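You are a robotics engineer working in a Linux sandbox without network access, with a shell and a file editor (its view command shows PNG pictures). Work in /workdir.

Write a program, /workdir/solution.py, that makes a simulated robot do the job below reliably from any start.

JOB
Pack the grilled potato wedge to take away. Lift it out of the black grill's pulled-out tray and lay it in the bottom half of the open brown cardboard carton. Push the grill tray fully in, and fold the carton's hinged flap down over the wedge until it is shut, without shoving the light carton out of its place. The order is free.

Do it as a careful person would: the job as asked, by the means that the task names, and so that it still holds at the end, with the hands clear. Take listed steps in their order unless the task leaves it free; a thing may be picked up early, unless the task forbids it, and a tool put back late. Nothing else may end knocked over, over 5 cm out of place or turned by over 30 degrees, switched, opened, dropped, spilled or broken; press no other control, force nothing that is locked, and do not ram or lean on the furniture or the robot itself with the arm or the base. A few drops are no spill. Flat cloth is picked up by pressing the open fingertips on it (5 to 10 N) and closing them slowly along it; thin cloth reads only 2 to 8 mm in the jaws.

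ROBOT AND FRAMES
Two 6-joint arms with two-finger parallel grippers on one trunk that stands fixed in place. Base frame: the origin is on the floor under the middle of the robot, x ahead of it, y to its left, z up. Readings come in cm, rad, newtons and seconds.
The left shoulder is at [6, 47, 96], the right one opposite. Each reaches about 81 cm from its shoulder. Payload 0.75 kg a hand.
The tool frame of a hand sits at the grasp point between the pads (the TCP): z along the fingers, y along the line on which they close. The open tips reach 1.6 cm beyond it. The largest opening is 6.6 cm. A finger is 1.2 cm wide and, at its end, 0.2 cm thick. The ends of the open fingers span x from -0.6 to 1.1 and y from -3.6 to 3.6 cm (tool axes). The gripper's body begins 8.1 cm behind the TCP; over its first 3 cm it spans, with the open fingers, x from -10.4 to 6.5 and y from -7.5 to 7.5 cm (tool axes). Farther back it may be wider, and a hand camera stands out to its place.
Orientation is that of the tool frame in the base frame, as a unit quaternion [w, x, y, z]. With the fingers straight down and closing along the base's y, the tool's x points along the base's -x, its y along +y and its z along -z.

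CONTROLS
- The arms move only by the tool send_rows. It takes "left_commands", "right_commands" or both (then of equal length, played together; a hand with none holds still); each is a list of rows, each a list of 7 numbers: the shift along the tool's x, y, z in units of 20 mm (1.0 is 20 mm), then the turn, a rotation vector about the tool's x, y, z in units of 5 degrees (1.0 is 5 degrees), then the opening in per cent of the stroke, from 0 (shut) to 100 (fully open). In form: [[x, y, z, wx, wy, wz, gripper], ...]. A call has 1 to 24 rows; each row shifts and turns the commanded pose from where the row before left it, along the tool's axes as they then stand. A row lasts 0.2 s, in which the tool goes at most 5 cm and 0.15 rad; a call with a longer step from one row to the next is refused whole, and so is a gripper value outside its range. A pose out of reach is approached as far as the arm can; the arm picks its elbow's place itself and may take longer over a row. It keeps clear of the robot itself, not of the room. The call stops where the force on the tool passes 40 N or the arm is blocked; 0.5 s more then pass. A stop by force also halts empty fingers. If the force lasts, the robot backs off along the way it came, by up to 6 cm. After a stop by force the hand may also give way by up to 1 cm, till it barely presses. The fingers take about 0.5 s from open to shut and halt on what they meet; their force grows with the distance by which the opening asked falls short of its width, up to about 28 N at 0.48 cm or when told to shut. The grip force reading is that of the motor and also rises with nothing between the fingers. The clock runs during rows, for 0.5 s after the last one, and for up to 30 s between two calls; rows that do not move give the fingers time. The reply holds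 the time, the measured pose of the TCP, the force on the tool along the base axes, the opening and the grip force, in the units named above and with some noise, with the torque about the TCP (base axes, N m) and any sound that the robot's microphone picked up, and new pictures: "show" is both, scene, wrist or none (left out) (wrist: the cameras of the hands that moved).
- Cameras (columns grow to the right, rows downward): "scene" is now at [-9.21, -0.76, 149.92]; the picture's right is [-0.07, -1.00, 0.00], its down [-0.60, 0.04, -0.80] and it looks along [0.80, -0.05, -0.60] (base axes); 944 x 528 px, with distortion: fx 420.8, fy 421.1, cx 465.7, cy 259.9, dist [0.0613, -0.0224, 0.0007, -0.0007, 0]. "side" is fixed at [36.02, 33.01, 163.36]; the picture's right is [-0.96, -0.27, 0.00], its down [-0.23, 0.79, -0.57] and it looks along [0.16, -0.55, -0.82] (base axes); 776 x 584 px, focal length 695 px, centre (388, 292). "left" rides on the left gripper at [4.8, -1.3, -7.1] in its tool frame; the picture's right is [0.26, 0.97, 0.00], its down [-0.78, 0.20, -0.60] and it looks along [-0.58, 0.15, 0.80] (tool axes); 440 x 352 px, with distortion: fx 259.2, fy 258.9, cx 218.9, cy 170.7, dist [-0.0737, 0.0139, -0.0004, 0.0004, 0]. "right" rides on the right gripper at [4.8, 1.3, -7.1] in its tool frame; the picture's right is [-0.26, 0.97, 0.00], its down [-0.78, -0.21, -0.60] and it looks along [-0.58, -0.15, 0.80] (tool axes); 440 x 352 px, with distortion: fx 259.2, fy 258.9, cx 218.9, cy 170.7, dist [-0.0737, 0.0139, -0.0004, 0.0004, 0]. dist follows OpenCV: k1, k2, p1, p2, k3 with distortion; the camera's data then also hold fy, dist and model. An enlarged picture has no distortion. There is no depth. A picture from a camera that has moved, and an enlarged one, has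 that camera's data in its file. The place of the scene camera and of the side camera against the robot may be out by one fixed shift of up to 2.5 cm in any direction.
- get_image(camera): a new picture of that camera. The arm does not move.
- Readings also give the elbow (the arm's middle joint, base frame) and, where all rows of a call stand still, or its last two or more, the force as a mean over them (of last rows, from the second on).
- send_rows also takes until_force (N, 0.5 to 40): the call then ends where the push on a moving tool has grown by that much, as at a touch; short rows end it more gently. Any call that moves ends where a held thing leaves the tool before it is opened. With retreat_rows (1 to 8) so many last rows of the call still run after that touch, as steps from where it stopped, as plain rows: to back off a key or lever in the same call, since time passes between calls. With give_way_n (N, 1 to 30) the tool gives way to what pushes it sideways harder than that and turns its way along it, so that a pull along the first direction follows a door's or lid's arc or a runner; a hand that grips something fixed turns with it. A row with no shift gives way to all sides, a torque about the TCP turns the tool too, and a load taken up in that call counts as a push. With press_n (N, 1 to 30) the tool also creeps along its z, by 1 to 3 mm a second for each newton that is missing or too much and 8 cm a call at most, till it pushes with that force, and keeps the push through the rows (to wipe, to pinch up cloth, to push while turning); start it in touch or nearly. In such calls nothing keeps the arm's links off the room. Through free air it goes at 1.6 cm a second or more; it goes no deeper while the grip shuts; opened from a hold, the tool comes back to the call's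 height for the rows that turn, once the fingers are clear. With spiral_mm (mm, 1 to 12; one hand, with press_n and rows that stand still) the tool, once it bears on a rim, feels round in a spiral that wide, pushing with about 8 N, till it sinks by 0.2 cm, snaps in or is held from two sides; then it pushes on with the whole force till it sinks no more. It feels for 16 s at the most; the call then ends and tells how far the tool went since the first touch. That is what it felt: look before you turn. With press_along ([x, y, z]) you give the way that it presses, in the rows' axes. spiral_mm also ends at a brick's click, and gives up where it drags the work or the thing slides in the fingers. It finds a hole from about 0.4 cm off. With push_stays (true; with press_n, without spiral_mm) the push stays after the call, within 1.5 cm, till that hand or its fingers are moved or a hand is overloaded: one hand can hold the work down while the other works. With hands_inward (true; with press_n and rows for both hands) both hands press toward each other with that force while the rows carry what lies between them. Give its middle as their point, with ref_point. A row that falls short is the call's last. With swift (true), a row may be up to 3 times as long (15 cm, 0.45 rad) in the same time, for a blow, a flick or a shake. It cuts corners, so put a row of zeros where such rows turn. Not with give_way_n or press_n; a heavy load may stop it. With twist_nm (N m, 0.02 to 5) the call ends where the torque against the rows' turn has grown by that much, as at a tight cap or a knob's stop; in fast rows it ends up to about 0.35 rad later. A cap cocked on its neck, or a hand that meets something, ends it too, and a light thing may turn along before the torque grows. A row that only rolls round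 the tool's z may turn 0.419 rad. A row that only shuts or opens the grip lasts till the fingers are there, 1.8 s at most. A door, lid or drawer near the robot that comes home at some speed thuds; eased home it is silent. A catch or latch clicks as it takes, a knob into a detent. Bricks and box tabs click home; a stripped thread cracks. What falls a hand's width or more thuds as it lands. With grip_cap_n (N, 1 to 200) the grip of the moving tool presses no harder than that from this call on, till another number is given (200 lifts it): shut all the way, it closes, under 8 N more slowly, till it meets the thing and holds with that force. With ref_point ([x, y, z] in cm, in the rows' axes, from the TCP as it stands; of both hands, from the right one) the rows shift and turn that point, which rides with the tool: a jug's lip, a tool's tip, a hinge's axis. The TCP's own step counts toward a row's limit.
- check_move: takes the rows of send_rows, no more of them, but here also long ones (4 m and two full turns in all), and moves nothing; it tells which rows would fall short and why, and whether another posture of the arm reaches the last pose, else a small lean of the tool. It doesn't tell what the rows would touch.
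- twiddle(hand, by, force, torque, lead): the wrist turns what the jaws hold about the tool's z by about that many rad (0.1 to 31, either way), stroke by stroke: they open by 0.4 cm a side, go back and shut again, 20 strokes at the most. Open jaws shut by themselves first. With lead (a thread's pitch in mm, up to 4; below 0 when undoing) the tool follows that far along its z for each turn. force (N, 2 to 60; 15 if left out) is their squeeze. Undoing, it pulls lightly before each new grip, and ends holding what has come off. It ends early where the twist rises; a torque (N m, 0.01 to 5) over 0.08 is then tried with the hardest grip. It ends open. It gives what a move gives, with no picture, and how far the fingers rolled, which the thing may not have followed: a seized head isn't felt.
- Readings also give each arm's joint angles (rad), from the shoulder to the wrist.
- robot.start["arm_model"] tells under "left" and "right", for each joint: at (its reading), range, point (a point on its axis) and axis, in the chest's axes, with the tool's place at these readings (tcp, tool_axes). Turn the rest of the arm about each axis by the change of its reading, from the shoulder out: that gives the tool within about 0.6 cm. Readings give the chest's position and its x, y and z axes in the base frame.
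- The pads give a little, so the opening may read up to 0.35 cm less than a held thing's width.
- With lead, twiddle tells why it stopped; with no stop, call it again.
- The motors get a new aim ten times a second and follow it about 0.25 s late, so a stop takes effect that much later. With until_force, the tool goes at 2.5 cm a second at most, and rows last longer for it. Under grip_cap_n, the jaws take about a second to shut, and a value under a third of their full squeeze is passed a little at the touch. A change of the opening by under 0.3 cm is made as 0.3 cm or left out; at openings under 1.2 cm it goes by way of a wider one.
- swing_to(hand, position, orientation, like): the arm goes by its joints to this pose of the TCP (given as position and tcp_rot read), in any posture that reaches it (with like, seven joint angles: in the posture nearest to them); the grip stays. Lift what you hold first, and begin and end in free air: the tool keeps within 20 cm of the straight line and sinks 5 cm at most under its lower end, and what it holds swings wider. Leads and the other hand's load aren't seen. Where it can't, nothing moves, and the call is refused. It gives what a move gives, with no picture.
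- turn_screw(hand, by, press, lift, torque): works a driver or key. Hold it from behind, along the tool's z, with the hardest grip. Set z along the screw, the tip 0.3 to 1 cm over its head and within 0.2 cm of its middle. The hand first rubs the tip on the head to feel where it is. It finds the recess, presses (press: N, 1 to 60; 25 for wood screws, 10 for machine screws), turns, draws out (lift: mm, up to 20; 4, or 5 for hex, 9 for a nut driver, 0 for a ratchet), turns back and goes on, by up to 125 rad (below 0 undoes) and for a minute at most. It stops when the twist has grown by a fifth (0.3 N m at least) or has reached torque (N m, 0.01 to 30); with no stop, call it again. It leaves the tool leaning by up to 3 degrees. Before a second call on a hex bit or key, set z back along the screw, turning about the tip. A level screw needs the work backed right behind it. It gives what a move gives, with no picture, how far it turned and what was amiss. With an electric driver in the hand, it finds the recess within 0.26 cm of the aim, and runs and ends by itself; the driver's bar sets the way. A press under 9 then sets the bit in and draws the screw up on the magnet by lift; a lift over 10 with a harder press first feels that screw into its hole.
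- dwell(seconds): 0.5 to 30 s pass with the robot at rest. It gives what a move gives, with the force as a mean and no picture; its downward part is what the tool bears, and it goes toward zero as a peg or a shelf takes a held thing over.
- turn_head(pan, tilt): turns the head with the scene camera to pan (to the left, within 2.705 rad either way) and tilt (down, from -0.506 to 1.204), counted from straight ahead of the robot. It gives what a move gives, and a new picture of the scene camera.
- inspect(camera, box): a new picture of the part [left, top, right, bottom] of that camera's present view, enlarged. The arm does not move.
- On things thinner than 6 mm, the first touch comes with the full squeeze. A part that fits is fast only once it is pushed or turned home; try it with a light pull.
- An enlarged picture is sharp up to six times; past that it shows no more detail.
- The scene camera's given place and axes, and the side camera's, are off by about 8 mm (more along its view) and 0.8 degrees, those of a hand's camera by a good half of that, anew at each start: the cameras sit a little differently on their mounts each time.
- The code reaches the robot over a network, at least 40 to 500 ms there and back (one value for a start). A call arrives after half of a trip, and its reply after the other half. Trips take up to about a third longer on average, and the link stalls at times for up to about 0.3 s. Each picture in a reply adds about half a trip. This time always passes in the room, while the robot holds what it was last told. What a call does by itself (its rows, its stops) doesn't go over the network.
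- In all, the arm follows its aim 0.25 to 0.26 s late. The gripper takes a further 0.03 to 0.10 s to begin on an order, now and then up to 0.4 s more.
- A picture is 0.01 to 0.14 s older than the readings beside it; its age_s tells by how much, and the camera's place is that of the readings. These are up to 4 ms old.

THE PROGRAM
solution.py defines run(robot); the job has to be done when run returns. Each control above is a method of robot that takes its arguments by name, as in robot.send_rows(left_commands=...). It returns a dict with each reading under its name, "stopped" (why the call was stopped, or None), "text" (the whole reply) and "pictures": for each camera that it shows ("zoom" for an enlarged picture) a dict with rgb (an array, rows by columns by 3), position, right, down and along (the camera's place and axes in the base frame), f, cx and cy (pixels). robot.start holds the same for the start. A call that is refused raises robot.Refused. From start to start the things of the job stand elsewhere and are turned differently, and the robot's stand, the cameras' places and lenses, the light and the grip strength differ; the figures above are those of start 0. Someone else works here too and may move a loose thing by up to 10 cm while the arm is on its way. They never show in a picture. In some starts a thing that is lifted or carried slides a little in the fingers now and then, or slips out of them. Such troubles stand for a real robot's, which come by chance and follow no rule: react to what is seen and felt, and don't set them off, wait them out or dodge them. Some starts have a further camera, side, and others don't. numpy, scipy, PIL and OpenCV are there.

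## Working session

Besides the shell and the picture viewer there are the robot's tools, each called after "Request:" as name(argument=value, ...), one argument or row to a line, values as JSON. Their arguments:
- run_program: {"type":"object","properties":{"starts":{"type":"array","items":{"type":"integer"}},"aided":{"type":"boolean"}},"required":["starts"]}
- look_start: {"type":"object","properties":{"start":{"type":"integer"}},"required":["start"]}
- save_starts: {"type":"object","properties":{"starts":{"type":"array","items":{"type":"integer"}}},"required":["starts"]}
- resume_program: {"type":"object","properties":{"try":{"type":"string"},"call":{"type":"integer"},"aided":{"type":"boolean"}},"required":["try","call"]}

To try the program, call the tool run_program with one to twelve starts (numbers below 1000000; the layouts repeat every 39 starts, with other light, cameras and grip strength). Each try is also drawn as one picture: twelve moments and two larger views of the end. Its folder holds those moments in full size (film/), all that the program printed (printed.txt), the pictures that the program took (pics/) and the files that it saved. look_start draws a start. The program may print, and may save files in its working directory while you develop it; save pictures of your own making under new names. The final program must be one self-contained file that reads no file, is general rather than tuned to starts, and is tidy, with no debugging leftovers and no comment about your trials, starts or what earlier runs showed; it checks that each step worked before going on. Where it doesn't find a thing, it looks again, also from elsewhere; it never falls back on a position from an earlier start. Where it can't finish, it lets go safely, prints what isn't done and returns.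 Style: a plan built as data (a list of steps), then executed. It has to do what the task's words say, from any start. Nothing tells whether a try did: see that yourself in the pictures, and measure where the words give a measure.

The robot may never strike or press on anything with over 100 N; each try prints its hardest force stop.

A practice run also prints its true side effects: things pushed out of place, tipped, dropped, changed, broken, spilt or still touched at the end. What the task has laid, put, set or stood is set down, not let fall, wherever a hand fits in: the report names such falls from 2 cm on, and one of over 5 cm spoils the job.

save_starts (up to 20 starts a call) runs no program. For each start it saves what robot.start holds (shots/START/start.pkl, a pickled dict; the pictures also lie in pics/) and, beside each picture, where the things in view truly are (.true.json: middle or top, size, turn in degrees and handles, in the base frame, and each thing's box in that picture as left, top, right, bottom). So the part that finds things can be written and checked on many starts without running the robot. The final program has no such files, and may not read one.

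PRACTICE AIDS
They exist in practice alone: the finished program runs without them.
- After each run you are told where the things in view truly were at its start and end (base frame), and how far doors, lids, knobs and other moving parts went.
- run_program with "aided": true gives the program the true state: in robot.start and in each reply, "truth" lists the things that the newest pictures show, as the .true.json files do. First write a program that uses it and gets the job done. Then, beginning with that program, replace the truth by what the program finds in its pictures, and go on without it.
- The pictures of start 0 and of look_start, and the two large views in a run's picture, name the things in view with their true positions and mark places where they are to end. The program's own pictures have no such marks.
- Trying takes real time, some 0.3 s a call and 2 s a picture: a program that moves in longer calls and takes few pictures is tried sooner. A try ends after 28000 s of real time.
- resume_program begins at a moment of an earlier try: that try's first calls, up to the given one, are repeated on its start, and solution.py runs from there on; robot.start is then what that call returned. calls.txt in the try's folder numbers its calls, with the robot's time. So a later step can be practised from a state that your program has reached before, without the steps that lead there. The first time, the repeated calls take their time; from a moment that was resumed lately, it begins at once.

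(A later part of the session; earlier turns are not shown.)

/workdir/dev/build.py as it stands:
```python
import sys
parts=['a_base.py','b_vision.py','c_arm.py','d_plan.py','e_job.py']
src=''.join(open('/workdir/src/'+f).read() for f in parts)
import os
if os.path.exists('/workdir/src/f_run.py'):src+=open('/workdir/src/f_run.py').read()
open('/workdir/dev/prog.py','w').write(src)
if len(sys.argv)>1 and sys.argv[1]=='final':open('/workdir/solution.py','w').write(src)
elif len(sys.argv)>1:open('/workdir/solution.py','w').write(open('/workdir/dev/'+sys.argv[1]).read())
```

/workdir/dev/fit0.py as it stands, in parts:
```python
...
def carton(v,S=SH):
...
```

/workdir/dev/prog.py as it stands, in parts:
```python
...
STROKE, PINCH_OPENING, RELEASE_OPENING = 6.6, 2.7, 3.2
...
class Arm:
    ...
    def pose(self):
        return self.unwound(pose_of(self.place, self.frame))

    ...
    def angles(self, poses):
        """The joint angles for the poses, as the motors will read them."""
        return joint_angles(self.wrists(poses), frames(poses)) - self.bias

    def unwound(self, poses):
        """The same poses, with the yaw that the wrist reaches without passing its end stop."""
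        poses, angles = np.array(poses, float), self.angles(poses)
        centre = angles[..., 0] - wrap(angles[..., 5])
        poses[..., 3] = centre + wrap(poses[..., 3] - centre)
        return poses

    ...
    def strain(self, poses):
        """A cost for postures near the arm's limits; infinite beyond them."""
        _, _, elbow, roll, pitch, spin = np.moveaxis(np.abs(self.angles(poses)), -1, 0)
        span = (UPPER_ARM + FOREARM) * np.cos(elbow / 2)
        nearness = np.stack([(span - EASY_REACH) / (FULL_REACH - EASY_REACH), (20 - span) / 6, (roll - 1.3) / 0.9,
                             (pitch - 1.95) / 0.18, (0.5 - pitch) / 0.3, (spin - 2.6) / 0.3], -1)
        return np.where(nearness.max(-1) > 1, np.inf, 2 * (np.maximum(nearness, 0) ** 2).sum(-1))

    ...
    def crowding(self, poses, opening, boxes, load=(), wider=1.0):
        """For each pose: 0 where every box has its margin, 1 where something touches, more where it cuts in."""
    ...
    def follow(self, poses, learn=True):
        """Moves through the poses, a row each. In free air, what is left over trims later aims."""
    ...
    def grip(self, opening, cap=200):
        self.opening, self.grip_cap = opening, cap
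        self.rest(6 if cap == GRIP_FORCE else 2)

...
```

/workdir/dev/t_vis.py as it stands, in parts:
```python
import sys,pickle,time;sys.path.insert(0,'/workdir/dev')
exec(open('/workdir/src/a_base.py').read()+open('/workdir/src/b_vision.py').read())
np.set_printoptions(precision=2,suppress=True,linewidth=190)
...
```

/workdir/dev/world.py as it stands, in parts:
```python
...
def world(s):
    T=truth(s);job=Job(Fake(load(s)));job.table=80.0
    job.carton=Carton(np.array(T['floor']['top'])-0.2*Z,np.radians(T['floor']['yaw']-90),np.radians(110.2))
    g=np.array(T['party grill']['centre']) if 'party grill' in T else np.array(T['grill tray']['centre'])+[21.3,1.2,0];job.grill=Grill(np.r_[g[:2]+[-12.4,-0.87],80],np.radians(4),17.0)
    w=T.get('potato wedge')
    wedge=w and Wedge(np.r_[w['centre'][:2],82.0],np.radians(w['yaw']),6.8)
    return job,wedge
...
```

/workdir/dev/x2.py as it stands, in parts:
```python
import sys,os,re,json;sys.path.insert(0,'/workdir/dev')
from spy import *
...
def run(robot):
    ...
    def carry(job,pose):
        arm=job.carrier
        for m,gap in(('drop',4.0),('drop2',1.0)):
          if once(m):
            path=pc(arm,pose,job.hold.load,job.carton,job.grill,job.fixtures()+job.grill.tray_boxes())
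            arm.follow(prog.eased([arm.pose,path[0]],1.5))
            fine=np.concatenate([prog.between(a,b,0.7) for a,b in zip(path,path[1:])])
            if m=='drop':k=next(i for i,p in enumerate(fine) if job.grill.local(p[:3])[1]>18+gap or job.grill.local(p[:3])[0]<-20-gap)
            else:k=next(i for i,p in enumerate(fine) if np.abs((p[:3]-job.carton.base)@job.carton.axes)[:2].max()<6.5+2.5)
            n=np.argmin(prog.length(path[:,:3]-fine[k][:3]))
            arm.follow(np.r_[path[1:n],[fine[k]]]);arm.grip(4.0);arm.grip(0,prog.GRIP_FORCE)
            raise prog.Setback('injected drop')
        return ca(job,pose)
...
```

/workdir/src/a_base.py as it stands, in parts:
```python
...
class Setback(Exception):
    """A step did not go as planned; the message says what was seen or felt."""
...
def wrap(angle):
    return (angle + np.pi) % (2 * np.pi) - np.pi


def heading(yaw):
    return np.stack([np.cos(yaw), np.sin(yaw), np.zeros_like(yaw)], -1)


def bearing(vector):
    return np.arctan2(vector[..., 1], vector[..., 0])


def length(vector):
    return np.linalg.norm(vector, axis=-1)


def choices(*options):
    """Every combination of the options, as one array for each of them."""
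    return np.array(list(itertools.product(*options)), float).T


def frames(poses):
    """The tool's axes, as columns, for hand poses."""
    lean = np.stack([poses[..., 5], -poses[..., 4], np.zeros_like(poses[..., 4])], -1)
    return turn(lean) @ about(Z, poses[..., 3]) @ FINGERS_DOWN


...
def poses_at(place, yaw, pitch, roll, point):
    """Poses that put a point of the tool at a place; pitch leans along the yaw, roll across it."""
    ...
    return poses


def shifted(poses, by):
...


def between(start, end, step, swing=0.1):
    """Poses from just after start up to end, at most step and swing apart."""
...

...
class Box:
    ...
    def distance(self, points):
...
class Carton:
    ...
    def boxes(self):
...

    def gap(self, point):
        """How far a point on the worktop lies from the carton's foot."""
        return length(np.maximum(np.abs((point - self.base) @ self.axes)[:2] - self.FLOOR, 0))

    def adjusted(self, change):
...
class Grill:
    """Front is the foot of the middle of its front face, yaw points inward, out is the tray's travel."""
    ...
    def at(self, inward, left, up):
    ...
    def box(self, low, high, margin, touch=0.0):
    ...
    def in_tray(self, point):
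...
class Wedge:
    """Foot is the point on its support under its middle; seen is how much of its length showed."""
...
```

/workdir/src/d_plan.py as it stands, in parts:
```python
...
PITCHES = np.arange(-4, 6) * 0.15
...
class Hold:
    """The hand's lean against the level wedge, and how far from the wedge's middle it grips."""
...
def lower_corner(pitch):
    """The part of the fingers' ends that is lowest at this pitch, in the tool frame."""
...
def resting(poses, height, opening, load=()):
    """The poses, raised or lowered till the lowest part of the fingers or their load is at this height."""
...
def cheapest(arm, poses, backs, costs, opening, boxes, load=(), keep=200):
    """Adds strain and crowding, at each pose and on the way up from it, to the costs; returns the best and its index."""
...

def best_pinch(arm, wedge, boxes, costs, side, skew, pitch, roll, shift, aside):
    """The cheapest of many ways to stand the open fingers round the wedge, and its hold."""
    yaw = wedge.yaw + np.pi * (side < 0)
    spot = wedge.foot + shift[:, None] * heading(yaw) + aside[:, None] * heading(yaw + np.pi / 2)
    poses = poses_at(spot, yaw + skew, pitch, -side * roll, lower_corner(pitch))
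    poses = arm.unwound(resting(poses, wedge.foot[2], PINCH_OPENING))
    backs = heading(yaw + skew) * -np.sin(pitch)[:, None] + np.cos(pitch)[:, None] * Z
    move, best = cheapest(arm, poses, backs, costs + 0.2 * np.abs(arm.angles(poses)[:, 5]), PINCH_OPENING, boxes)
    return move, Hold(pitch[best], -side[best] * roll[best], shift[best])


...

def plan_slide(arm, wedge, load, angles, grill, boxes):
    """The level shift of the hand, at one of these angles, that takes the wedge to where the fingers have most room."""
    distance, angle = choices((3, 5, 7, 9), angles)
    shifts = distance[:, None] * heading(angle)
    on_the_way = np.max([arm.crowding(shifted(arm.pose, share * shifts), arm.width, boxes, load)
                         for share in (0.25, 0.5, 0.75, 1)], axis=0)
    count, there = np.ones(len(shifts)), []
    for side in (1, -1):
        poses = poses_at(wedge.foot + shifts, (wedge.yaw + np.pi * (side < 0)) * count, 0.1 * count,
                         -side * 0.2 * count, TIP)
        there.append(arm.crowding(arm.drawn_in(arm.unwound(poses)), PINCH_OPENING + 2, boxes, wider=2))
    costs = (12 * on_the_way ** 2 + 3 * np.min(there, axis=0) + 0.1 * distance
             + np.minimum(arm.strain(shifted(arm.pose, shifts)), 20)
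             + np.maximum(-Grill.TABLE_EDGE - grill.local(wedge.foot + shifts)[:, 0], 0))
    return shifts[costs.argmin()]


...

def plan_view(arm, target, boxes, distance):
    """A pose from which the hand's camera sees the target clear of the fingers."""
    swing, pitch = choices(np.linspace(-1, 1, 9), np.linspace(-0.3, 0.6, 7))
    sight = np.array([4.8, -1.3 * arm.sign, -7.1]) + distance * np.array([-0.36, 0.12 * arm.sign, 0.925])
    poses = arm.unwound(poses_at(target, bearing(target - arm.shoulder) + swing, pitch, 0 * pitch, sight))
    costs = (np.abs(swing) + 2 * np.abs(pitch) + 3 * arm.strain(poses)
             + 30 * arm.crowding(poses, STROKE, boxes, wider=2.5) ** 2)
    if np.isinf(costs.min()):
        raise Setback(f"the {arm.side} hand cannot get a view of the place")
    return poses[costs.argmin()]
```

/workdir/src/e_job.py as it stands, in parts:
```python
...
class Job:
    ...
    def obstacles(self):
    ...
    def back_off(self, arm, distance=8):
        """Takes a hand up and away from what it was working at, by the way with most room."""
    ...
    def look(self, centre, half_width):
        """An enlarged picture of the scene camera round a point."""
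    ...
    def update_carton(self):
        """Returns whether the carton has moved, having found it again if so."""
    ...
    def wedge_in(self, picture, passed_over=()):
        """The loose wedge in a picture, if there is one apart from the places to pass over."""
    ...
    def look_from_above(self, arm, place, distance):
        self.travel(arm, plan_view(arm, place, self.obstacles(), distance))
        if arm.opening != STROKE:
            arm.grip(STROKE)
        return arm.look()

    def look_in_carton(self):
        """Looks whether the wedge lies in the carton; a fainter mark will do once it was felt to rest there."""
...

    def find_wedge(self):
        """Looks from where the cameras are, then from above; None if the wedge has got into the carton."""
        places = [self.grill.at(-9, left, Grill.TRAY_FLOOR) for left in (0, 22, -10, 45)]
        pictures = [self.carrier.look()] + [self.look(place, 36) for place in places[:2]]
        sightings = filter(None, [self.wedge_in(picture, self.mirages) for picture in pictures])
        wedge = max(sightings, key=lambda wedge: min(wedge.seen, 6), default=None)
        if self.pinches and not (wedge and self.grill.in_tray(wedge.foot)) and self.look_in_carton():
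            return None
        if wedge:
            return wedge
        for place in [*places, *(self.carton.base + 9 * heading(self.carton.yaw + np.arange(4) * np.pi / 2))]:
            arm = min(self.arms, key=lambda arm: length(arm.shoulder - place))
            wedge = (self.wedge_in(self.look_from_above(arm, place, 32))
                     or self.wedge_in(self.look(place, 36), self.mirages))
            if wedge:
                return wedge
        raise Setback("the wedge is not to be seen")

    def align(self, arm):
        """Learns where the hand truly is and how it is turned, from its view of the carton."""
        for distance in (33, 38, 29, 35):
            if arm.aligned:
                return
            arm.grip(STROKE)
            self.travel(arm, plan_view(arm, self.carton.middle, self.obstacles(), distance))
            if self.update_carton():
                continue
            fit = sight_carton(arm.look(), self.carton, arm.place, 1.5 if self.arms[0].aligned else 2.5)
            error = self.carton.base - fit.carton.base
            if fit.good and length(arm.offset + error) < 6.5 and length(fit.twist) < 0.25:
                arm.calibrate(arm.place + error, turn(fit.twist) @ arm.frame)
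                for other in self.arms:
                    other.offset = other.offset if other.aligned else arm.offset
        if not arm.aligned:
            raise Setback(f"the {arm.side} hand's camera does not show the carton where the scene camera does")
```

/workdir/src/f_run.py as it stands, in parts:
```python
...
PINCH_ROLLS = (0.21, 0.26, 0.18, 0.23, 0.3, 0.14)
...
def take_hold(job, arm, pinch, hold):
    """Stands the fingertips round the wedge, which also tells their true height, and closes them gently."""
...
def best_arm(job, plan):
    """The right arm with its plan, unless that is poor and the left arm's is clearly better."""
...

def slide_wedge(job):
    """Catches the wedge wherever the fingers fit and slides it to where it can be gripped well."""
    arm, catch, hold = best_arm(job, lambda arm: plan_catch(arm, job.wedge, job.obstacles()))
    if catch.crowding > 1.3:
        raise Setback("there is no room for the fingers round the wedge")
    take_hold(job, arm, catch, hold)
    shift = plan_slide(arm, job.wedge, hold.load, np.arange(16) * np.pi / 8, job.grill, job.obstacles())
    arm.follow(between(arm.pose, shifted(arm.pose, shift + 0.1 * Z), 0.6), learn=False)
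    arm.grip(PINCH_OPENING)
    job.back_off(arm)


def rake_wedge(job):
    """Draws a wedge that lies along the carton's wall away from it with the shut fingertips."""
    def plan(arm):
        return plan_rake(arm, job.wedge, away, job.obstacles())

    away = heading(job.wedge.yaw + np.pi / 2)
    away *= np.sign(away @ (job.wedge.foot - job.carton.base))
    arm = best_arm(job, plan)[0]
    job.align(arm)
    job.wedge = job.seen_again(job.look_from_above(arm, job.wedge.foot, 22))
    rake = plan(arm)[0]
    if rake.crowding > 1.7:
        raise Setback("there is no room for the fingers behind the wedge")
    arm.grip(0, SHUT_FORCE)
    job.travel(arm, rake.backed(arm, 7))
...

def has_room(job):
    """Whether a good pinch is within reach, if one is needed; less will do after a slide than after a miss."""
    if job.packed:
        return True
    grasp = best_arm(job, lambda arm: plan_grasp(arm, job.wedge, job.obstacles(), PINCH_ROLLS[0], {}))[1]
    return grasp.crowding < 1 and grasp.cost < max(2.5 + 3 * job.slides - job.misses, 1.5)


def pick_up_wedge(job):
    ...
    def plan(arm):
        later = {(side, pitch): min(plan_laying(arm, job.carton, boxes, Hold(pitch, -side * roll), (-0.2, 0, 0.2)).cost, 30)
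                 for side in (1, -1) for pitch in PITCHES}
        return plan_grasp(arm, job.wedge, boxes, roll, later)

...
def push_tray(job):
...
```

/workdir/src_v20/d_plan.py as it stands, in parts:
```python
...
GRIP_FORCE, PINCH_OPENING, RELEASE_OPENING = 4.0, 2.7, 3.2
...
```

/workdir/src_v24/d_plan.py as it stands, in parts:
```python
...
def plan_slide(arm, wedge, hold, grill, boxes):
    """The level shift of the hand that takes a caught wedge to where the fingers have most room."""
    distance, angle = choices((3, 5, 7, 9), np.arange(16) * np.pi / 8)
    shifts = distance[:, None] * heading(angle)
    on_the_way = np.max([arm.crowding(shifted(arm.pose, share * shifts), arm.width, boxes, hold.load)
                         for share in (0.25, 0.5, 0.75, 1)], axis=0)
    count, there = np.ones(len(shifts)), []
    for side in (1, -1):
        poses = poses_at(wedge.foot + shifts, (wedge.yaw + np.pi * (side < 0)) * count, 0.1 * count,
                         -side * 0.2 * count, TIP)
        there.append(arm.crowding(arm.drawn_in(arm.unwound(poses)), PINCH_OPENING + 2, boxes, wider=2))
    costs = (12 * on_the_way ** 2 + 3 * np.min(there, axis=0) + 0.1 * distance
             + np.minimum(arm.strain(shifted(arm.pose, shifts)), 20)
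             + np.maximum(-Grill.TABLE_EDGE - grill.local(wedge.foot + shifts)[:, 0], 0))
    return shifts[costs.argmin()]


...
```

```bash
cd /workdir && cp src_v24/d_plan.py src/d_plan.py && cat > dev/ed.py <<'EOF'
def sub(p,a,b):
    p='/workdir/'+p;s=open(p).read();assert s.count(a)==1,(p,a,s.count(a));open(p,'w').write(s.replace(a,b))
def part(p,a,b):
    s=open('/workdir/'+p).read();return s[s.index(a):s.index(b)]
EOF
cd dev && python3 - <<'EOF'
from ed import *
sub('src/a_base.py','''    def gap(self, point):
        """How far a point on the worktop lies from the carton's foot."""
        return length(np.maximum(np.abs((point - self.base) @ self.axes)[:2] - self.FLOOR, 0))
''','''    def gap(self, points):
        """How far points on the worktop lie from the carton's foot."""
        return length(np.maximum(np.abs((points - self.base) @ self.axes)[..., :2] - self.FLOOR, 0))
''')
P='src/d_plan.py'
sub(P,part(P,'def best_pinch','def plan_slide'),'''def best_pinch(arm, wedge, carton, boxes, costs, side, skew, pitch, roll, shift, aside):
    """The cheapest of many ways to stand the open fingers round the wedge, and its hold.

    The grip turns the wedge into line with the fingers, which must not swing it against the carton.
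    """
    yaw = wedge.yaw + np.pi * (side < 0)
    spot = wedge.foot + shift[:, None] * heading(yaw) + aside[:, None] * heading(yaw + np.pi / 2)
    poses = poses_at(spot, yaw + skew, pitch, -side * roll, lower_corner(pitch))
    poses = arm.unwound(resting(poses, wedge.foot[2], PINCH_OPENING))
    gripped = spot + (np.linspace(-0.5, 0.5, 5)[:, None] * Wedge.LENGTH - shift)[..., None] * heading(yaw + skew)
    costs = costs + 4 * np.maximum(2.2 - carton.gap(gripped).min(0), 0) ** 2 + 0.2 * np.abs(arm.angles(poses)[:, 5])
    backs = heading(yaw + skew) * -np.sin(pitch)[:, None] + np.cos(pitch)[:, None] * Z
    if carton.gap(wedge.foot) < 4:
        backs = -frames(poses)[..., 2]
    move, best = cheapest(arm, poses, backs, costs, PINCH_OPENING, boxes)
    return move, Hold(pitch[best], -side[best] * roll[best], shift[best])


def plan_grasp(arm, wedge, carton, boxes, roll, later):
    """A pinch that will carry the wedge; later gives the further cost of each side and pitch.

    One side of the wedge slopes, so the hand rolls to bring the finger on the skin side lower.
    """
    ways = choices((1, -1), (-0.4, -0.2, 0, 0.2, 0.4), PITCHES, [roll], (-1.3, -0.7, 0, 0.7, 1.3), [0])
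    side, skew, pitch, _, shift, _ = ways
    costs = 6 * np.abs(skew) + 2.5 * pitch ** 2 + 1.5 * shift ** 2 + [later.get(key, 0) for key in zip(side, pitch)]
    return best_pinch(arm, wedge, carton, boxes, costs, *ways)


def plan_catch(arm, wedge, carton, boxes):
    """A pinch that is good enough to slide the wedge along on what it lies on."""
    ways = choices((1, -1), np.arange(-2, 3) * 0.4, np.arange(-3, 5) * 0.22, (-0.35, -0.15, 0, 0.18, 0.35),
                   np.arange(-3, 4) * 0.75, (-0.45, 0, 0.45))
    _, skew, pitch, roll, shift, aside = ways
    costs = 3 * skew ** 2 + pitch ** 2 + 3 * np.abs(roll - 0.18) + 0.4 * shift ** 2 + 2 * np.abs(aside)
    return best_pinch(arm, wedge, carton, boxes, costs, *ways)


''')
sub(P,'''    on_the_way = np.max([arm.crowding(shifted(arm.pose, share * shifts), arm.width, boxes, hold.load)
                         for share in (0.25, 0.5, 0.75, 1)], axis=0)
''','''    on_the_way = np.max([arm.crowding(shifted(arm.pose, share * shifts), arm.width, boxes, hold.load)
                         for share in (1.5 / distance[:, None], 0.5, 0.75, 1)], axis=0)
''')
s=open('/workdir/'+P).read()
sub(P,s[s.index('def plan_view'):],'''def plan_view(arm, target, distance, boxes, screens=()):
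    """A pose from which the hand's camera sees the target clear of the fingers and of the screens."""
    swing, pitch = choices(np.linspace(-1, 1, 9), np.linspace(-0.6, 0.6, 9))
    camera, sight = np.array([4.8, -1.3 * arm.sign, -7.1]), distance * np.array([-0.36, 0.12 * arm.sign, 0.925])
    poses = arm.unwound(poses_at(target, bearing(target - arm.shoulder) + swing, pitch, 0 * pitch, camera + sight))
    costs = (np.abs(swing) + 2 * np.abs(pitch) + 3 * arm.strain(poses)
             + 30 * arm.crowding(poses, STROKE, boxes, wider=2.5) ** 2)
    rays = target - np.linspace(0.05, 0.8, 25)[:, None, None] * (frames(poses) @ sight)
    costs += 3 * (2 - np.min([np.full(len(poses), 2), *(box.distance(rays).min(0) for box in screens)], axis=0))
    if np.isinf(costs.min()):
        raise Setback(f"the {arm.side} hand cannot get a view of the place")
    return poses[costs.argmin()]
''')
P='src/e_job.py'
sub(P,'plan_view(arm, place, self.obstacles(), distance)','plan_view(arm, place, distance, self.obstacles(), self.carton.boxes())')
sub(P,'plan_view(arm, self.carton.middle, self.obstacles(), distance)','plan_view(arm, self.carton.middle, distance, self.obstacles())')
sub(P,part(P,'    def find_wedge','    def align'),'''    def find_wedge(self):
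        """Looks from where the cameras are, then from above; None if the wedge has got into the carton."""
        places = [self.grill.at(-9, left, Grill.TRAY_FLOOR) for left in (0, 22, -10, 45)]
        pictures = [self.carrier.look()] + [self.look(place, 36) for place in places[:2]]
        sightings = filter(None, [self.wedge_in(picture, self.mirages) for picture in pictures])
        wedge = max(sightings, key=lambda wedge: min(wedge.seen, 5.5), default=None)
        if self.pinches and not (wedge and self.grill.in_tray(wedge.foot)) and self.look_in_carton():
            return None
        if wedge:
            return wedge
        round_carton = self.carton.base + 9 * heading(self.carton.yaw + np.arange(4) * np.pi / 2)
        for place in [self.wedge.foot] * bool(self.wedge) + places + list(round_carton):
            arm = min(self.arms, key=lambda arm: length(arm.shoulder - place) + 20 * (not arm.aligned))
            self.align(arm)
            wedge = (self.wedge_in(self.look_from_above(arm, place, 30))
                     or self.wedge_in(self.look(place, 36), self.mirages))
            if wedge:
                return wedge
        raise Setback("the wedge is not to be seen")

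''')
P='src/f_run.py'
sub(P,part(P,'def slide_wedge','def has_room'),'''def slide_wedge(job):
    """Catches the wedge wherever the fingers fit and slides it to where it can be gripped well."""
    job.slides += 1
    arm, catch, hold = best_arm(job, lambda arm: plan_catch(arm, job.wedge, job.carton, job.obstacles()))
    if catch.crowding > 1.3:
        raise Setback("there is no room for the fingers round the wedge")
    take_hold(job, arm, catch, hold)
    end = shifted(arm.pose, plan_slide(arm, job.wedge, hold, job.grill, job.obstacles()) + 0.1 * Z)
    arm.follow(between(arm.pose, end, 0.6), learn=False)
    arm.grip(PINCH_OPENING)
    job.back_off(arm)


def make_room(job):
    """Finds the wedge. If the fingers have no room round it, moves it, or first the tray if it lies beside that."""
    job.update_carton()
    job.wedge = job.find_wedge()
    if not (has_room(job) or job.grill.in_tray(job.wedge.foot) or job.tray_home):
        push_tray(job)
        job.wedge = job.find_wedge()
    if not has_room(job):
        slide_wedge(job)
        job.wedge = job.find_wedge()


''')
sub(P,'''    grasp = best_arm(job, lambda arm: plan_grasp(arm, job.wedge, job.obstacles(), PINCH_ROLLS[0], {}))[1]
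''','''    grasp = best_arm(job, lambda arm: plan_grasp(arm, job.wedge, job.carton, job.obstacles(), PINCH_ROLLS[0], {}))[1]
''')
sub(P,'plan_grasp(arm, job.wedge, boxes, roll, later)','plan_grasp(arm, job.wedge, job.carton, boxes, roll, later)')
EOF
cd ..; python3 dev/build.py x2.py; cat > dev/t_near.py <<'EOF'
"""plans for a wedge lying beside the carton, tray pushed in"""
from world import *
rng=np.random.default_rng(0)
for s in range(20):
    job,w=world(s);job.grill=replace(job.grill,out=0.0);c=job.carton
    d=w.foot-c.base;d[2]=0;d/=length(d)
    for gap in (1.8,2.6,3.5):
        r=next(r for r in np.arange(5,20,0.1) if c.gap(c.base+d*r)>gap)
        for _ in range(20):
            job.wedge=Wedge(c.base+d*r,rng.uniform(-3.14,3.14),6.8)
            if c.gap(job.wedge.foot+np.linspace(-3.2,3.2,7)[:,None]*heading(job.wedge.yaw)).min()>0.4:break
        a,m,h=best_arm(job,lambda arm:plan_catch(arm,job.wedge,c,job.obstacles()))
        skew=wrap(2*(m.pose[3]-job.wedge.yaw))/2
        print(f'{s:2} g{gap} {a.side[0]} cr{m.crowding:.2f} c{m.cost:5.1f} sk{skew:4.1f} p{h.pitch:4.1f} r{h.roll:4.1f} s{h.shift:4.1f} {"R" if has_room(job) else " "}',end=' | ')
    print()
EOF
cd dev; python3 t_near.py
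```

```text
 0 g1.8 r cr1.12 c 17.7 sk 0.0 p 0.4 r-0.1 s 0.0   |  0 g2.6 r cr0.44 c  7.7 sk 0.8 p 0.9 r 0.2 s 1.5   |  0 g3.5 r cr0.13 c  2.3 sk 0.4 p 0.2 r 0.3 s 1.5   | 
 1 g1.8 r cr0.97 c 16.4 sk-0.4 p 0.2 r 0.3 s-2.2   |  1 g2.6 r cr0.50 c  7.1 sk 0.4 p 0.2 r 0.3 s 2.2   |  1 g3.5 r cr0.06 c  3.4 sk 0.4 p 0.2 r 0.2 s 2.2   | 
 2 g1.8 r cr0.89 c 17.0 sk-0.8 p 0.7 r-0.3 s 2.2   |  2 g2.6 r cr0.67 c  9.0 sk 0.0 p 0.2 r 0.3 s-2.2   |  2 g3.5 r cr0.05 c  4.2 sk-0.8 p 0.4 r 0.1 s-1.5   | 
 3 g1.8 r cr1.11 c 15.9 sk 0.0 p 0.0 r-0.2 s 0.0   |  3 g2.6 r cr0.25 c  6.0 sk 0.4 p 0.2 r 0.3 s 2.2   |  3 g3.5 r cr0.42 c  4.0 sk 0.0 p 0.2 r 0.3 s 0.8   | 
 4 g1.8 r cr1.11 c 18.7 sk-0.4 p 0.0 r-0.3 s 0.0   |  4 g2.6 r cr0.36 c 11.9 sk 0.0 p 0.9 r 0.1 s-2.2   |  4 g3.5 r cr0.42 c  7.9 sk 0.0 p-0.7 r-0.3 s 2.2   | 
 5 g1.8 r cr1.10 c 17.2 sk-0.4 p 0.2 r-0.2 s 0.0   |  5 g2.6 r cr0.43 c  6.2 sk 0.4 p 0.2 r 0.3 s 2.2   |  5 g3.5 r cr0.28 c  2.9 sk 0.4 p 0.2 r 0.3 s 1.5   | 
 6 g1.8 r cr1.27 c 21.8 sk 0.0 p 0.0 r-0.3 s 0.8   |  6 g2.6 r cr1.28 c 20.4 sk 0.0 p 0.0 r-0.3 s 0.0   |  6 g3.5 r cr1.08 c 20.4 sk 0.0 p 0.9 r-0.3 s-2.2   | 
 7 g1.8 r cr1.08 c 17.1 sk 0.0 p 0.2 r 0.3 s 0.0   |  7 g2.6 r cr0.54 c  9.5 sk 0.0 p 0.4 r 0.3 s-2.2   |  7 g3.5 r cr0.00 c  4.9 sk 0.8 p 0.0 r-0.3 s-1.5   | 
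 8 g1.8 r cr0.72 c 10.3 sk-0.4 p 0.2 r 0.3 s-2.2   |  8 g2.6 r cr0.28 c  5.3 sk 0.4 p 0.2 r 0.3 s 2.2   |  8 g3.5 r cr0.18 c  2.8 sk 0.0 p 0.2 r 0.3 s-1.5   | 
 9 g1.8 r cr1.20 c 20.5 sk 0.0 p 0.0 r-0.1 s 1.5   |  9 g2.6 r cr1.11 c 19.2 sk 0.4 p 0.0 r-0.2 s 2.2   |  9 g3.5 r cr0.85 c 15.9 sk-0.4 p-0.7 r 0.2 s 1.5   | 
10 g1.8 r cr1.11 c 17.2 sk 0.0 p 0.0 r-0.1 s 0.0   | 10 g2.6 r cr0.56 c  7.8 sk-0.4 p 0.0 r 0.3 s-2.2   | 10 g3.5 r cr0.08 c  4.2 sk 0.4 p-0.7 r-0.3 s 0.0   | 
11 g1.8 l cr1.24 c 20.9 sk 0.0 p 0.0 r-0.3 s 0.0   | 11 g2.6 l cr1.24 c 21.5 sk 0.4 p 0.0 r-0.3 s-1.5   | 11 g3.5 l cr1.28 c 24.5 sk-0.8 p 0.0 r-0.3 s 0.8   | 
12 g1.8 r cr0.95 c 14.9 sk 0.4 p 0.0 r 0.3 s 2.2   | 12 g2.6 r cr0.54 c  9.8 sk 0.4 p 0.7 r 0.3 s 2.2   | 12 g3.5 r cr0.16 c  3.1 sk-0.4 p 0.7 r-0.3 s 0.0   | 
13 g1.8 r cr0.58 c 12.6 sk 0.4 p 0.7 r-0.0 s-2.2   | 13 g2.6 r cr0.24 c  5.0 sk 0.0 p 0.2 r-0.3 s-2.2   | 13 g3.5 r cr0.22 c  2.5 sk 0.0 p 0.4 r-0.3 s-1.5   | 
14 g1.8 r cr1.25 c 22.5 sk 0.8 p 0.0 r-0.3 s 0.8   | 14 g2.6 r cr0.51 c  8.8 sk-0.4 p 0.9 r-0.2 s-2.2   | 14 g3.5 r cr0.27 c  6.3 sk-0.4 p-0.7 r 0.0 s 2.2   | 
15 g1.8 r cr0.71 c 13.7 sk 0.8 p-0.7 r-0.3 s-2.2   | 15 g2.6 r cr0.33 c  7.5 sk 0.8 p 0.9 r 0.3 s 1.5   | 15 g3.5 r cr0.00 c  2.2 sk 0.4 p 0.0 r 0.3 s 1.5   | 
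16 g1.8 r cr0.58 c 10.7 sk-0.8 p 0.9 r-0.3 s 2.2   | 16 g2.6 r cr0.40 c  6.7 sk-0.8 p-0.7 r 0.3 s-1.5   | 16 g3.5 r cr0.16 c  3.3 sk-0.8 p 0.7 r 0.2 s-0.8   | 
17 g1.8 r cr0.85 c 15.5 sk 0.8 p 0.7 r 0.3 s 2.2   | 17 g2.6 r cr0.27 c  5.0 sk 0.4 p 0.2 r 0.3 s 2.2   | 17 g3.5 r cr0.08 c  2.7 sk 0.4 p 0.0 r-0.3 s-1.5   | 
18 g1.8 r cr0.67 c 13.5 sk-0.8 p 0.9 r-0.3 s 2.2   | 18 g2.6 r cr0.55 c  8.0 sk 0.0 p 0.7 r-0.3 s-2.2   | 18 g3.5 r cr0.03 c  4.4 sk 0.4 p-0.4 r-0.2 s 2.2   | 
19 g1.8 r cr1.11 c 15.5 sk 0.0 p 0.0 r-0.2 s 0.0   | 19 g2.6 r cr0.31 c  6.3 sk 0.4 p 0.2 r 0.3 s 2.2   | 19 g3.5 r cr0.23 c  2.8 sk 0.4 p 0.2 r 0.3 s 1.5   | 
```

```bash
cd /workdir/dev && python3 - <<'EOF'
from ed import *
sub('src/f_run.py','    if catch.crowding > 1.3:','    if catch.crowding > (1.3 if job.grill.in_tray(job.wedge.foot) else 0.9):')
sub('dev/x2.py',"max()<6.5+2.5)","max()<6.5+3.0)")
EOF
cd ..; echo '{"18":["drop"],"3":["drop2"],"8":["drop2"],"14":["drop2"],"2":["drop"]}' > dev/cfg.json; python3 dev/build.py x2.py
```

```text
(no output)
```

Request:
run_program(
  starts=[18,8,14,2],
  aided=true,
)

```text
start 18: the program ran to its end; ended at 397 s after 264 calls; force stops 0; side effects: none; picture: runs/028_start18/film.png
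truly, at the start (base frame, cm): potato wedge middle [43.0, -30.3, 82.7], turned -81.0 degrees; burger box top [43.1, -4.2, 80.2], turned 75.0 degrees; grill tray middle [50.2, -35.2, 82.2], slid to 17.0 (shut 0.0, open 19.0); burger box lid middle [32.2, -1.4, 89.0], turned to 110.2 degrees (shut 0.0, open 165.0); burger box middle [43.1, -4.2, 81.8], turned 75.0 degrees; white cheese piece middle [48.0, 20.0, 81.5], turned -90.0 degrees; party grill middle [71.5, -34.0, 84.6], turned -86.0 degrees
truly, at the end (base frame, cm): potato wedge middle [42.6, -4.1, 81.0], turned -150.0 degrees; burger box top [43.2, -4.3, 80.2], turned 76.0 degrees; grill tray middle [67.2, -34.0, 82.2], slid to 0.0 (shut 0.0, open 19.0); burger box lid middle [43.3, -4.3, 86.2], turned to -0.0 degrees (shut 0.0, open 165.0); mince toast middle [53.0, 77.0, 97.8], turned -20.0 degrees; glass plate middle [53.0, 77.0, 96.7], turned -90.0 degrees; white cheese piece middle [48.0, 20.0, 81.5], turned -90.0 degrees
truly, parts that move: grill tray slides from 0 (shut) to 190 (open) mm: 170 at the start, -0 to 170 on the way, 0 at the end; burger box lid turns from 0 (shut) to 165 (open) degrees: 110.2 at the start, -0 to 110.9 on the way, -0 at the end; waffle iron lid turns from 0 (shut) to 84 (open) degrees: -0 at the start, -0 to -0 on the way, -0 at the end; olive tongs arm turns from 0 (shut) to 7 (open) degrees: -0 at the start, -0 to -0 on the way, -0 at the end
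18 {'drop'}
lay wedge in carton: injected drop
find wedge and make room round it: wedge lies otherwise than it first seemed
Done: wedge is in carton, tray is in and flap is shut.

start 8: the program ran to its end; ended at 443 s after 333 calls; force stops 0; side effects: none; picture: runs/028_start8/film.png
truly, at the start (base frame, cm): potato wedge middle [44.5, -28.0, 82.7], turned -23.0 degrees; burger box top [36.1, -2.8, 80.2], turned -6.0 degrees; grill tray middle [40.2, -35.2, 82.2], slid to 17.0 (shut 0.0, open 19.0); burger box lid middle [37.3, 8.4, 89.0], turned to 110.2 degrees (shut 0.0, open 165.0); mince toast middle [43.0, 77.0, 97.8], turned -20.0 degrees; glass plate middle [43.0, 77.0, 96.7], turned -90.0 degrees; baking tray middle [53.5, 77.5, 96.2], turned 0.0 degrees; white cheese piece middle [38.0, 20.0, 81.5], turned -90.0 degrees; tongs middle [62.1, 77.9, 97.5], turned -20.0 degrees; olive tongs middle [66.6, 20.4, 90.7], turned -85.0 degrees; food box middle [62.8, 78.5, 98.9], turned 0.0 degrees; olive tongs arm middle [64.7, 18.5, 88.8], turned to -0.0 degrees (shut 0.0, open 7.0); tongs arm middle [64.1, 79.6, 97.4], turned to -0.0 degrees (shut 0.0, open 15.0); pail handle middle [32.4, 76.5, 75.2], turned to -0.0 degrees (shut 0.0, open 234.0); pail lid middle [30.0, 83.0, 81.7], turned 80.0 degrees; pail lid middle [65.8, 13.4, 95.9], turned -90.0 degrees
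truly, at the end (base frame, cm): potato wedge middle [36.2, -4.4, 81.1], turned -16.0 degrees; burger box top [36.4, -2.4, 80.2], turned -6.0 degrees; grill tray middle [57.2, -34.0, 82.2], slid to 0.0 (shut 0.0, open 19.0); burger box lid middle [36.4, -2.5, 86.2], turned to -0.0 degrees (shut 0.0, open 165.0); mince toast middle [43.0, 77.0, 97.8], turned -20.0 degrees; glass plate middle [43.0, 77.0, 96.7], turned -90.0 degrees; white cheese piece middle [38.0, 20.0, 81.5], turned -90.0 degrees; baking tray middle [53.5, 77.5, 96.2], turned 0.0 degrees
truly, parts that move: grill tray slides from 0 (shut) to 190 (open) mm: 170 at the start, -0 to 170 on the way, 0 at the end; burger box lid turns from 0 (shut) to 165 (open) degrees: 110.2 at the start, -0 to 111 on the way, -0 at the end; olive tongs arm turns from 0 (shut) to 7 (open) degrees: -0 at the start, -0 to -0 on the way, -0 at the end; tongs arm turns from 0 (shut) to 15 (open) degrees: -0 at the start, -0 to -0 on the way, -0 at the end; pail handle turns from 0 (shut) to 234 (open) degrees: -0 at the start, -0 to -0 on the way, -0 at the end; grill switch turns from -26 (shut) to 26 (open) degrees: -26 at the start, -26 to -26 on the way, -26 at the end; waffle iron lid turns from 0 (shut) to 84 (open) degrees: -0 at the start, -0 to -0 on the way, -0 at the end
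8 {'drop2'}
lay wedge in carton: injected drop
find wedge and make room round it: right arm was stopped: stopped in row 12 (right
free hands: right arm was stopped: stopped in row 1 (right hand): held thing l
lift wedge out: right arm was stopped: stopped in row 8 (right hand): held thi
lift wedge out: right arm was stopped: stopped in row 10 (right hand): held th
Done: wedge is in carton, tray is in and flap is shut.

start 14: the program ran to its end; ended at 579 s after 363 calls; force stops 0; side effects: potato wedge was dropped, not set down; potato wedge was let fall 5 cm into its place; picture: runs/028_start14/film.png
truly, at the start (base frame, cm): potato wedge middle [47.7, -21.6, 82.7], turned 15.0 degrees; burger box top [36.8, -2.1, 80.2], turned -118.0 degrees; grill tray middle [40.2, -35.2, 82.2], slid to 17.0 (shut 0.0, open 19.0); burger box lid middle [46.7, -7.4, 89.0], turned to 110.2 degrees (shut 0.0, open 165.0); burger box middle [36.8, -2.1, 81.8], turned -118.0 degrees; white cheese piece middle [38.0, 20.0, 81.5], turned -90.0 degrees; party grill middle [61.5, -34.0, 84.6], turned -86.0 degrees; pail lid middle [65.8, 13.4, 95.9], turned -90.0 degrees; waffle iron lid middle [63.2, -3.5, 86.5], turned to -0.0 degrees (shut 0.0, open 84.0); waffle iron middle [62.8, -3.5, 83.0], turned -90.0 degrees; olive tongs arm middle [64.7, 18.5, 88.8], turned to -0.0 degrees (shut 0.0, open 7.0)
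truly, at the end (base frame, cm): potato wedge middle [31.7, -9.5, 80.6], turned 46.0 degrees; burger box top [37.0, -1.6, 80.2], turned -120.0 degrees; grill tray middle [57.2, -34.1, 82.2], slid to 0.0 (shut 0.0, open 19.0); burger box lid middle [46.8, -7.4, 89.0], turned to 110.5 degrees (shut 0.0, open 165.0); mince toast middle [43.0, 77.0, 97.8], turned -20.0 degrees; glass plate middle [43.0, 77.0, 96.7], turned -90.0 degrees; white cheese piece middle [38.0, 20.0, 81.5], turned -90.0 degrees; capers jar middle [54.8, 77.0, 136.4], turned 10.0 degrees; baking tray middle [53.5, 77.5, 96.2], turned 0.0 degrees; party grill middle [61.5, -34.0, 84.6], turned -86.0 degrees
truly, parts that move: grill tray slides from 0 (shut) to 190 (open) mm: 170 at the start, 0 to 170 on the way, 0 at the end; burger box lid turns from 0 (shut) to 165 (open) degrees: 110.2 at the start, 110.2 to 110.5 on the way, 110.5 at the end; waffle iron lid turns from 0 (shut) to 84 (open) degrees: -0 at the start, -0 to -0 on the way, -0 at the end; olive tongs arm turns from 0 (shut) to 7 (open) degrees: -0 at the start, -0 to -0 on the way, -0 at the end; grill switch turns from -26 (shut) to 26 (open) degrees: -26 at the start, -26 to -26 on the way, -26 at the end
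14 {'drop2'}
lay wedge in carton: injected drop
find wedge and make room round it: wedge lies otherwise than it first seemed
lift wedge out: wedge is no longer where it was seen
lift wedge out: wedge lies otherwise than it first seemed
lift wedge out: wedge is no longer where it was seen
lift wedge out: wedge is no longer where it was seen
lift wedge out: wedge is no longer where it was seen
lift wedge out: wedge lies otherwise than it first seemed
lift wedge out: wedge is no longer where it was seen
lift wedge out: wedge is no longer where it was seen
lift wedge out: wedge is no longer where it was seen
lift wedge out: wedge is no longer where it was seen
lift wedge out: wedge lies otherwise than it first seemed
lift wedge out: wedge is no longer where it was seen
lift wedge out: wedge is no longer where it was seen
lift wedge out: wedge is no longer where it was seen
Not done: lift wedge out; lay wedge in carton; push tray in; fold flap

start 2: the program ran to its end; ended at 302 s after 223 calls; force stops 0; side effects: none; picture: runs/028_start2/film.png
truly, at the start (base frame, cm): potato wedge middle [41.9, -36.8, 82.7], turned -65.0 degrees; burger box top [41.5, 3.3, 80.2], turned 89.0 degrees; grill tray middle [40.2, -35.2, 82.2], slid to 17.0 (shut 0.0, open 19.0); burger box lid middle [30.2, 3.6, 89.0], turned to 110.2 degrees (shut 0.0, open 165.0); burger box middle [41.5, 3.3, 81.8], turned 89.0 degrees; party grill middle [61.5, -34.0, 84.6], turned -86.0 degrees; white cheese piece middle [38.0, 20.0, 81.5], turned -90.0 degrees; waffle iron lid middle [63.2, -3.5, 86.5], turned to -0.0 degrees (shut 0.0, open 84.0); pail lid middle [65.8, 13.4, 95.9], turned -90.0 degrees; waffle iron middle [62.8, -3.5, 83.0], turned -90.0 degrees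; olive tongs arm middle [64.7, 18.5, 88.8], turned to -0.0 degrees (shut 0.0, open 7.0)
truly, at the end (base frame, cm): potato wedge middle [42.2, 4.1, 81.1], turned 167.0 degrees; burger box top [41.7, 3.4, 80.2], turned 89.0 degrees; grill tray middle [57.2, -34.1, 82.2], slid to 0.0 (shut 0.0, open 19.0); burger box lid middle [41.8, 3.4, 86.2], turned to -0.0 degrees (shut 0.0, open 165.0); glass plate middle [43.0, 77.0, 96.7], turned -90.0 degrees; white cheese piece middle [38.0, 20.0, 81.5], turned -90.0 degrees; baking tray middle [53.5, 77.5, 96.2], turned 0.0 degrees; party grill middle [61.5, -34.0, 84.6], turned -86.0 degrees; grill switch middle [66.9, -54.7, 84.5], turned to -26.0 degrees (shut -26.0, open 26.0); roast peppers jar middle [62.2, 74.0, 136.6], turned -20.0 degrees
truly, parts that move: grill tray slides from 0 (shut) to 190 (open) mm: 170 at the start, -0 to 170 on the way, 0 at the end; burger box lid turns from 0 (shut) to 165 (open) degrees: 110.2 at the start, -0 to 110.3 on the way, -0 at the end; waffle iron lid turns from 0 (shut) to 84 (open) degrees: -0 at the start, -0 to -0 on the way, -0 at the end; olive tongs arm turns from 0 (shut) to 7 (open) degrees: -0 at the start, -0 to -0 on the way, -0 at the end; grill switch turns from -26 (shut) to 26 (open) degrees: -26 at the start, -26 to -26 on the way, -26 at the end
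2 {'drop'}
lay wedge in carton: injected drop
lift wedge out: wedge is no longer where it was seen
Done: wedge is in carton, tray is in and flap is shut.
```

```bash
cd /workdir && awk '/INJECT/{f=1} f' runs/028_start14/log.txt | grep -v "^  #.*w [0-9.]* [0-9.]* *$" | grep -v "inspect$\|tray.now=\|plan_view\|carton_stays\|floor_mark\|^== \|carton Carton" | cut -c1-170 | head -64;  grep -B3 -A3 "PRINT free" runs/028_start8/log.txt | cut -c1-170
```

```text
INJECT drop2
> plan_carry 16 [ 40.49 -26.93  88.14   0.3    0.07  -0.2 ] [ 28.43 -13.94  88.13   0.79   0.14  -0.14] [35.7  -1.02 88.13  1.05  0.18 -0.11] end [35.7  -1.02 81.38  1.05
  #76 111.4 r n3 [ 41.48 -27.86  88.62] F [-1. -1. -9.] w 1.37 6.9   wedge.centre=[41.6, -28.1, 87.6]
  #77 114.1 r n10 [ 32.17 -10.15  88.81] F [ -8. -14.  -1.] w 1.37 6.0   wedge.centre=[32.4, -10.1, 87.9]
  #78 115.4 r n2 [ 32.23 -10.03  88.83] F [ -6. -11.   1.] w 4.0 0.2   wedge.centre=[31.7, -9.5, 80.6] floor.top=[37.0, -1.6, 80.2] floor.yaw=-120.0 x lid.now=110.5
PRINT lay the wedge in the carton: injected drop
> wedge_in Wedge([31.07 -8.62 79.36], 0.78, 5.00) [0.0s]
> wedge_in Wedge([30.46 -8.95 79.36], 0.83, 5.51) [0.0s]
> wedge_in Wedge([30.48 -8.94 79.36], 0.83, 5.63) [0.0s]
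> plan_grasp (Move([29.29 -9.63 81.46  0.43  0.63  0.06], [-0.59 -0.05  0.8 ], 0.163, 10.75), Hold(0.60, -0.21, -1.30)) [0.2s]
> plan_grasp (Move([29.06 -9.77 81.21 -2.71  0.5  -0.  ], [-0.48  0.    0.88], 0.30, 14.75), Hold(-0.45, 0.21, 1.30)) [0.1s]
> plan_push ([ 24.57 -35.72  82.29   0.07   0.15   0.01], [ 41.69 -34.61  82.28   0.06   0.3    0.02]) [0.1s]
> feel 3.03 [0.1s]
> wedge_in None [0.0s]
> wedge_in Wedge([30.46 -8.95 79.36], 0.83, 5.51) [0.0s]
> wedge_in Wedge([30.47 -8.94 79.36], 0.83, 5.64) [0.0s]
> plan_grasp (Move([29.69 -9.19 81.46  0.43  0.63  0.06], [-0.51 -0.24  0.83], 0.106, 6.24), Hold(0.60, -0.21, -0.70)) [0.2s]
> plan_grasp (Move([29.29 -9.71 81.36 -2.31  0.05 -0.25], [0.1  0.11 0.99], 0.31, 9.48), Hold(0.150, 0.21, 0.70)) [0.2s]
> plan_catch (Move([29.44 -9.71 81.43  0.43  0.47  0.02], [-0.39 -0.18  0.9 ], 0.000, 2.98), Hold(0.44, -0.180, -1.50)) [1.3s]
> seen_again Wedge([31.97 -9.11 79.36], 0.26, 7.77) [0.0s]
! approach Setback('the wedge lies otherwise than it first seemed')
PRINT find the wedge and make room round it: the wedge lies otherwise than it first seemed
> wedge_in None [0.0s]
> wedge_in None [0.0s]
> wedge_in None [0.0s]
> wedge_in Wedge([30.73 -9.02 79.36], 0.77, 6.38) [0.0s]
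> plan_grasp (Move([29.7  -9.31 81.4   0.37  0.78  0.07], [-0.64 -0.24  0.73], 0.018, 6.22), Hold(0.75, -0.21, -0.70)) [0.2s]
> plan_grasp (Move([29.71 -9.34 81.21 -2.78  0.5  -0.04], [-0.41 -0.16  0.9 ], 0.34, 8.48), Hold(-0.45, 0.21, 0.70)) [0.1s]
> plan_grasp (Move([29.7  -9.31 81.4   0.37  0.78  0.07], [-0.64 -0.24  0.73], 0.018, 6.22), Hold(0.75, -0.21, -0.70)) [0.1s]
> plan_grasp (Move([29.71 -9.34 81.21 -2.78  0.5  -0.04], [-0.41 -0.16  0.9 ], 0.34, 8.48), Hold(-0.45, 0.21, 0.70)) [0.1s]
> plan_grasp (Move([29.7  -9.31 81.4   0.37  0.78  0.07], [-0.64 -0.24  0.73], 0.018, 6.22), Hold(0.75, -0.21, -0.70)) [0.2s]
> plan_grasp (Move([29.71 -9.34 81.21 -2.78  0.5  -0.04], [-0.41 -0.16  0.9 ], 0.34, 8.48), Hold(-0.45, 0.21, 0.70)) [0.2s]
> plan_grasp (Move([30.09 -9.06 81.52  0.57  0.52  0.02], [-0.37 -0.23  0.9 ], 0.24, 7.80), Hold(0.45, -0.26, -0.70)) [0.1s]
> plan_grasp (Move([29.75 -9.46 81.52  0.37  0.51 -0.08], [-0.41 -0.16  0.9 ], 0.27, 8.60), Hold(0.45, -0.26, -1.30)) [0.1s]
! seen_again Setback('the wedge is no longer where it was seen')
! approach Setback('the wedge is no longer where it was seen')
PRINT lift the wedge out: the wedge is no longer where it was seen
> wedge_in None [0.0s]
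> wedge_in None [0.0s]
> wedge_in None [0.0s]
> wedge_in Wedge([30.76 -9.   79.36], 0.76, 6.23) [0.0s]
> plan_grasp (Move([29.73 -9.29 81.4   0.36  0.78  0.07], [-0.64 -0.24  0.73], 0.037, 6.25), Hold(0.75, -0.21, -0.70)) [0.2s]
> plan_grasp (Move([29.74 -9.32 81.21 -2.78  0.5  -0.04], [-0.41 -0.15  0.9 ], 0.36, 8.53), Hold(-0.45, 0.21, 0.70)) [0.1s]
> plan_grasp (Move([29.73 -9.29 81.4   0.36  0.78  0.07], [-0.64 -0.24  0.73], 0.037, 6.25), Hold(0.75, -0.21, -0.70)) [0.2s]
> plan_grasp (Move([29.74 -9.32 81.21 -2.78  0.5  -0.04], [-0.41 -0.15  0.9 ], 0.36, 8.53), Hold(-0.45, 0.21, 0.70)) [0.1s]
> plan_grasp (Move([29.73 -9.29 81.4   0.36  0.78  0.07], [-0.64 -0.24  0.73], 0.037, 6.25), Hold(0.75, -0.21, -0.70)) [0.2s]
> plan_grasp (Move([29.74 -9.32 81.21 -2.78  0.5  -0.04], [-0.41 -0.15  0.9 ], 0.36, 8.53), Hold(-0.45, 0.21, 0.70)) [0.1s]
> plan_grasp (Move([29.78 -9.44 81.52  0.36  0.51 -0.08], [-0.41 -0.15  0.9 ], 0.28, 7.90), Hold(0.45, -0.26, -1.30)) [0.1s]
> plan_grasp (Move([29.78 -9.44 81.52  0.36  0.51 -0.08], [-0.41 -0.15  0.9 ], 0.28, 8.60), Hold(0.45, -0.26, -1.30)) [0.2s]
> seen_again Wedge([31.17 -9.04 79.36], 0.51, 6.77) [0.0s]
> seen_again Wedge([31.38 -9.1  79.36], 0.41, 6.75) [0.0s]
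! approach Setback('the wedge lies otherwise than it first seemed')
PRINT lift the wedge out: the wedge lies otherwise than it first seemed
> wedge_in None [0.0s]
> wedge_in None [0.0s]
> wedge_in None [0.1s]
> wedge_in Wedge([30.67 -9.05 79.36], 0.77, 6.23) [0.0s]
> plan_grasp (Move([29.89 -9.24 81.46  0.37  0.64  0.02], [-0.53 -0.2   0.83], 0.21, 5.94), Hold(0.60, -0.21, -0.70)) [0.2s]
> plan_grasp (Move([29.89 -9.24 81.46  0.37  0.64  0.02], [-0.53 -0.2   0.83], 0.21, 5.94), Hold(0.60, -0.21, -0.70)) [0.2s]
> plan_grasp (Move([29.89 -9.24 81.46  0.37  0.64  0.02], [-0.53 -0.2   0.83], 0.21, 5.94), Hold(0.60, -0.21, -0.70)) [0.1s]
> plan_grasp (Move([30.03 -9.09 81.52  0.57  0.52  0.02], [-0.37 -0.23  0.9 ], 0.21, 7.20), Hold(0.45, -0.26, -0.70)) [0.2s]
> plan_grasp (Move([29.69 -9.49 81.52  0.37  0.51 -0.08], [-0.41 -0.16  0.9 ], 0.24, 8.23), Hold(0.45, -0.26, -1.30)) [0.1s]
! seen_again Setback('the wedge is no longer where it was seen')
! approach Setback('the wedge is no longer where it was seen')
  #133 177.2 r n12 [ 36.84 -20.81  83.07] F [-5. -4. -2.] w 0.0 15.3 stopped in row 12 (right hand): the held thing left the tool; the commanded pose is now the measured 
PRINT find the wedge and make room round it: the right arm was stopped: stopped in row 12 (right hand): the held thing left the tool; the commanded pose is now the measur
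  #134 178.6 r n6 [ 36.88 -20.82  83.75] F [-3. -1.  0.] w 0.0 15.0 stopped in row 1 (right hand): the held thing left the tool; the commanded pose is now the measured on
PRINT free the hands: the right arm was stopped: stopped in row 1 (right hand): the held thing left the tool; the commanded pose is now the measured one
  #135 180.4 r n6 [ 36.73 -20.78  91.49] F [  0.   0. -11.] w 0.0 15.7  
== make_room
  #136 inspect
```

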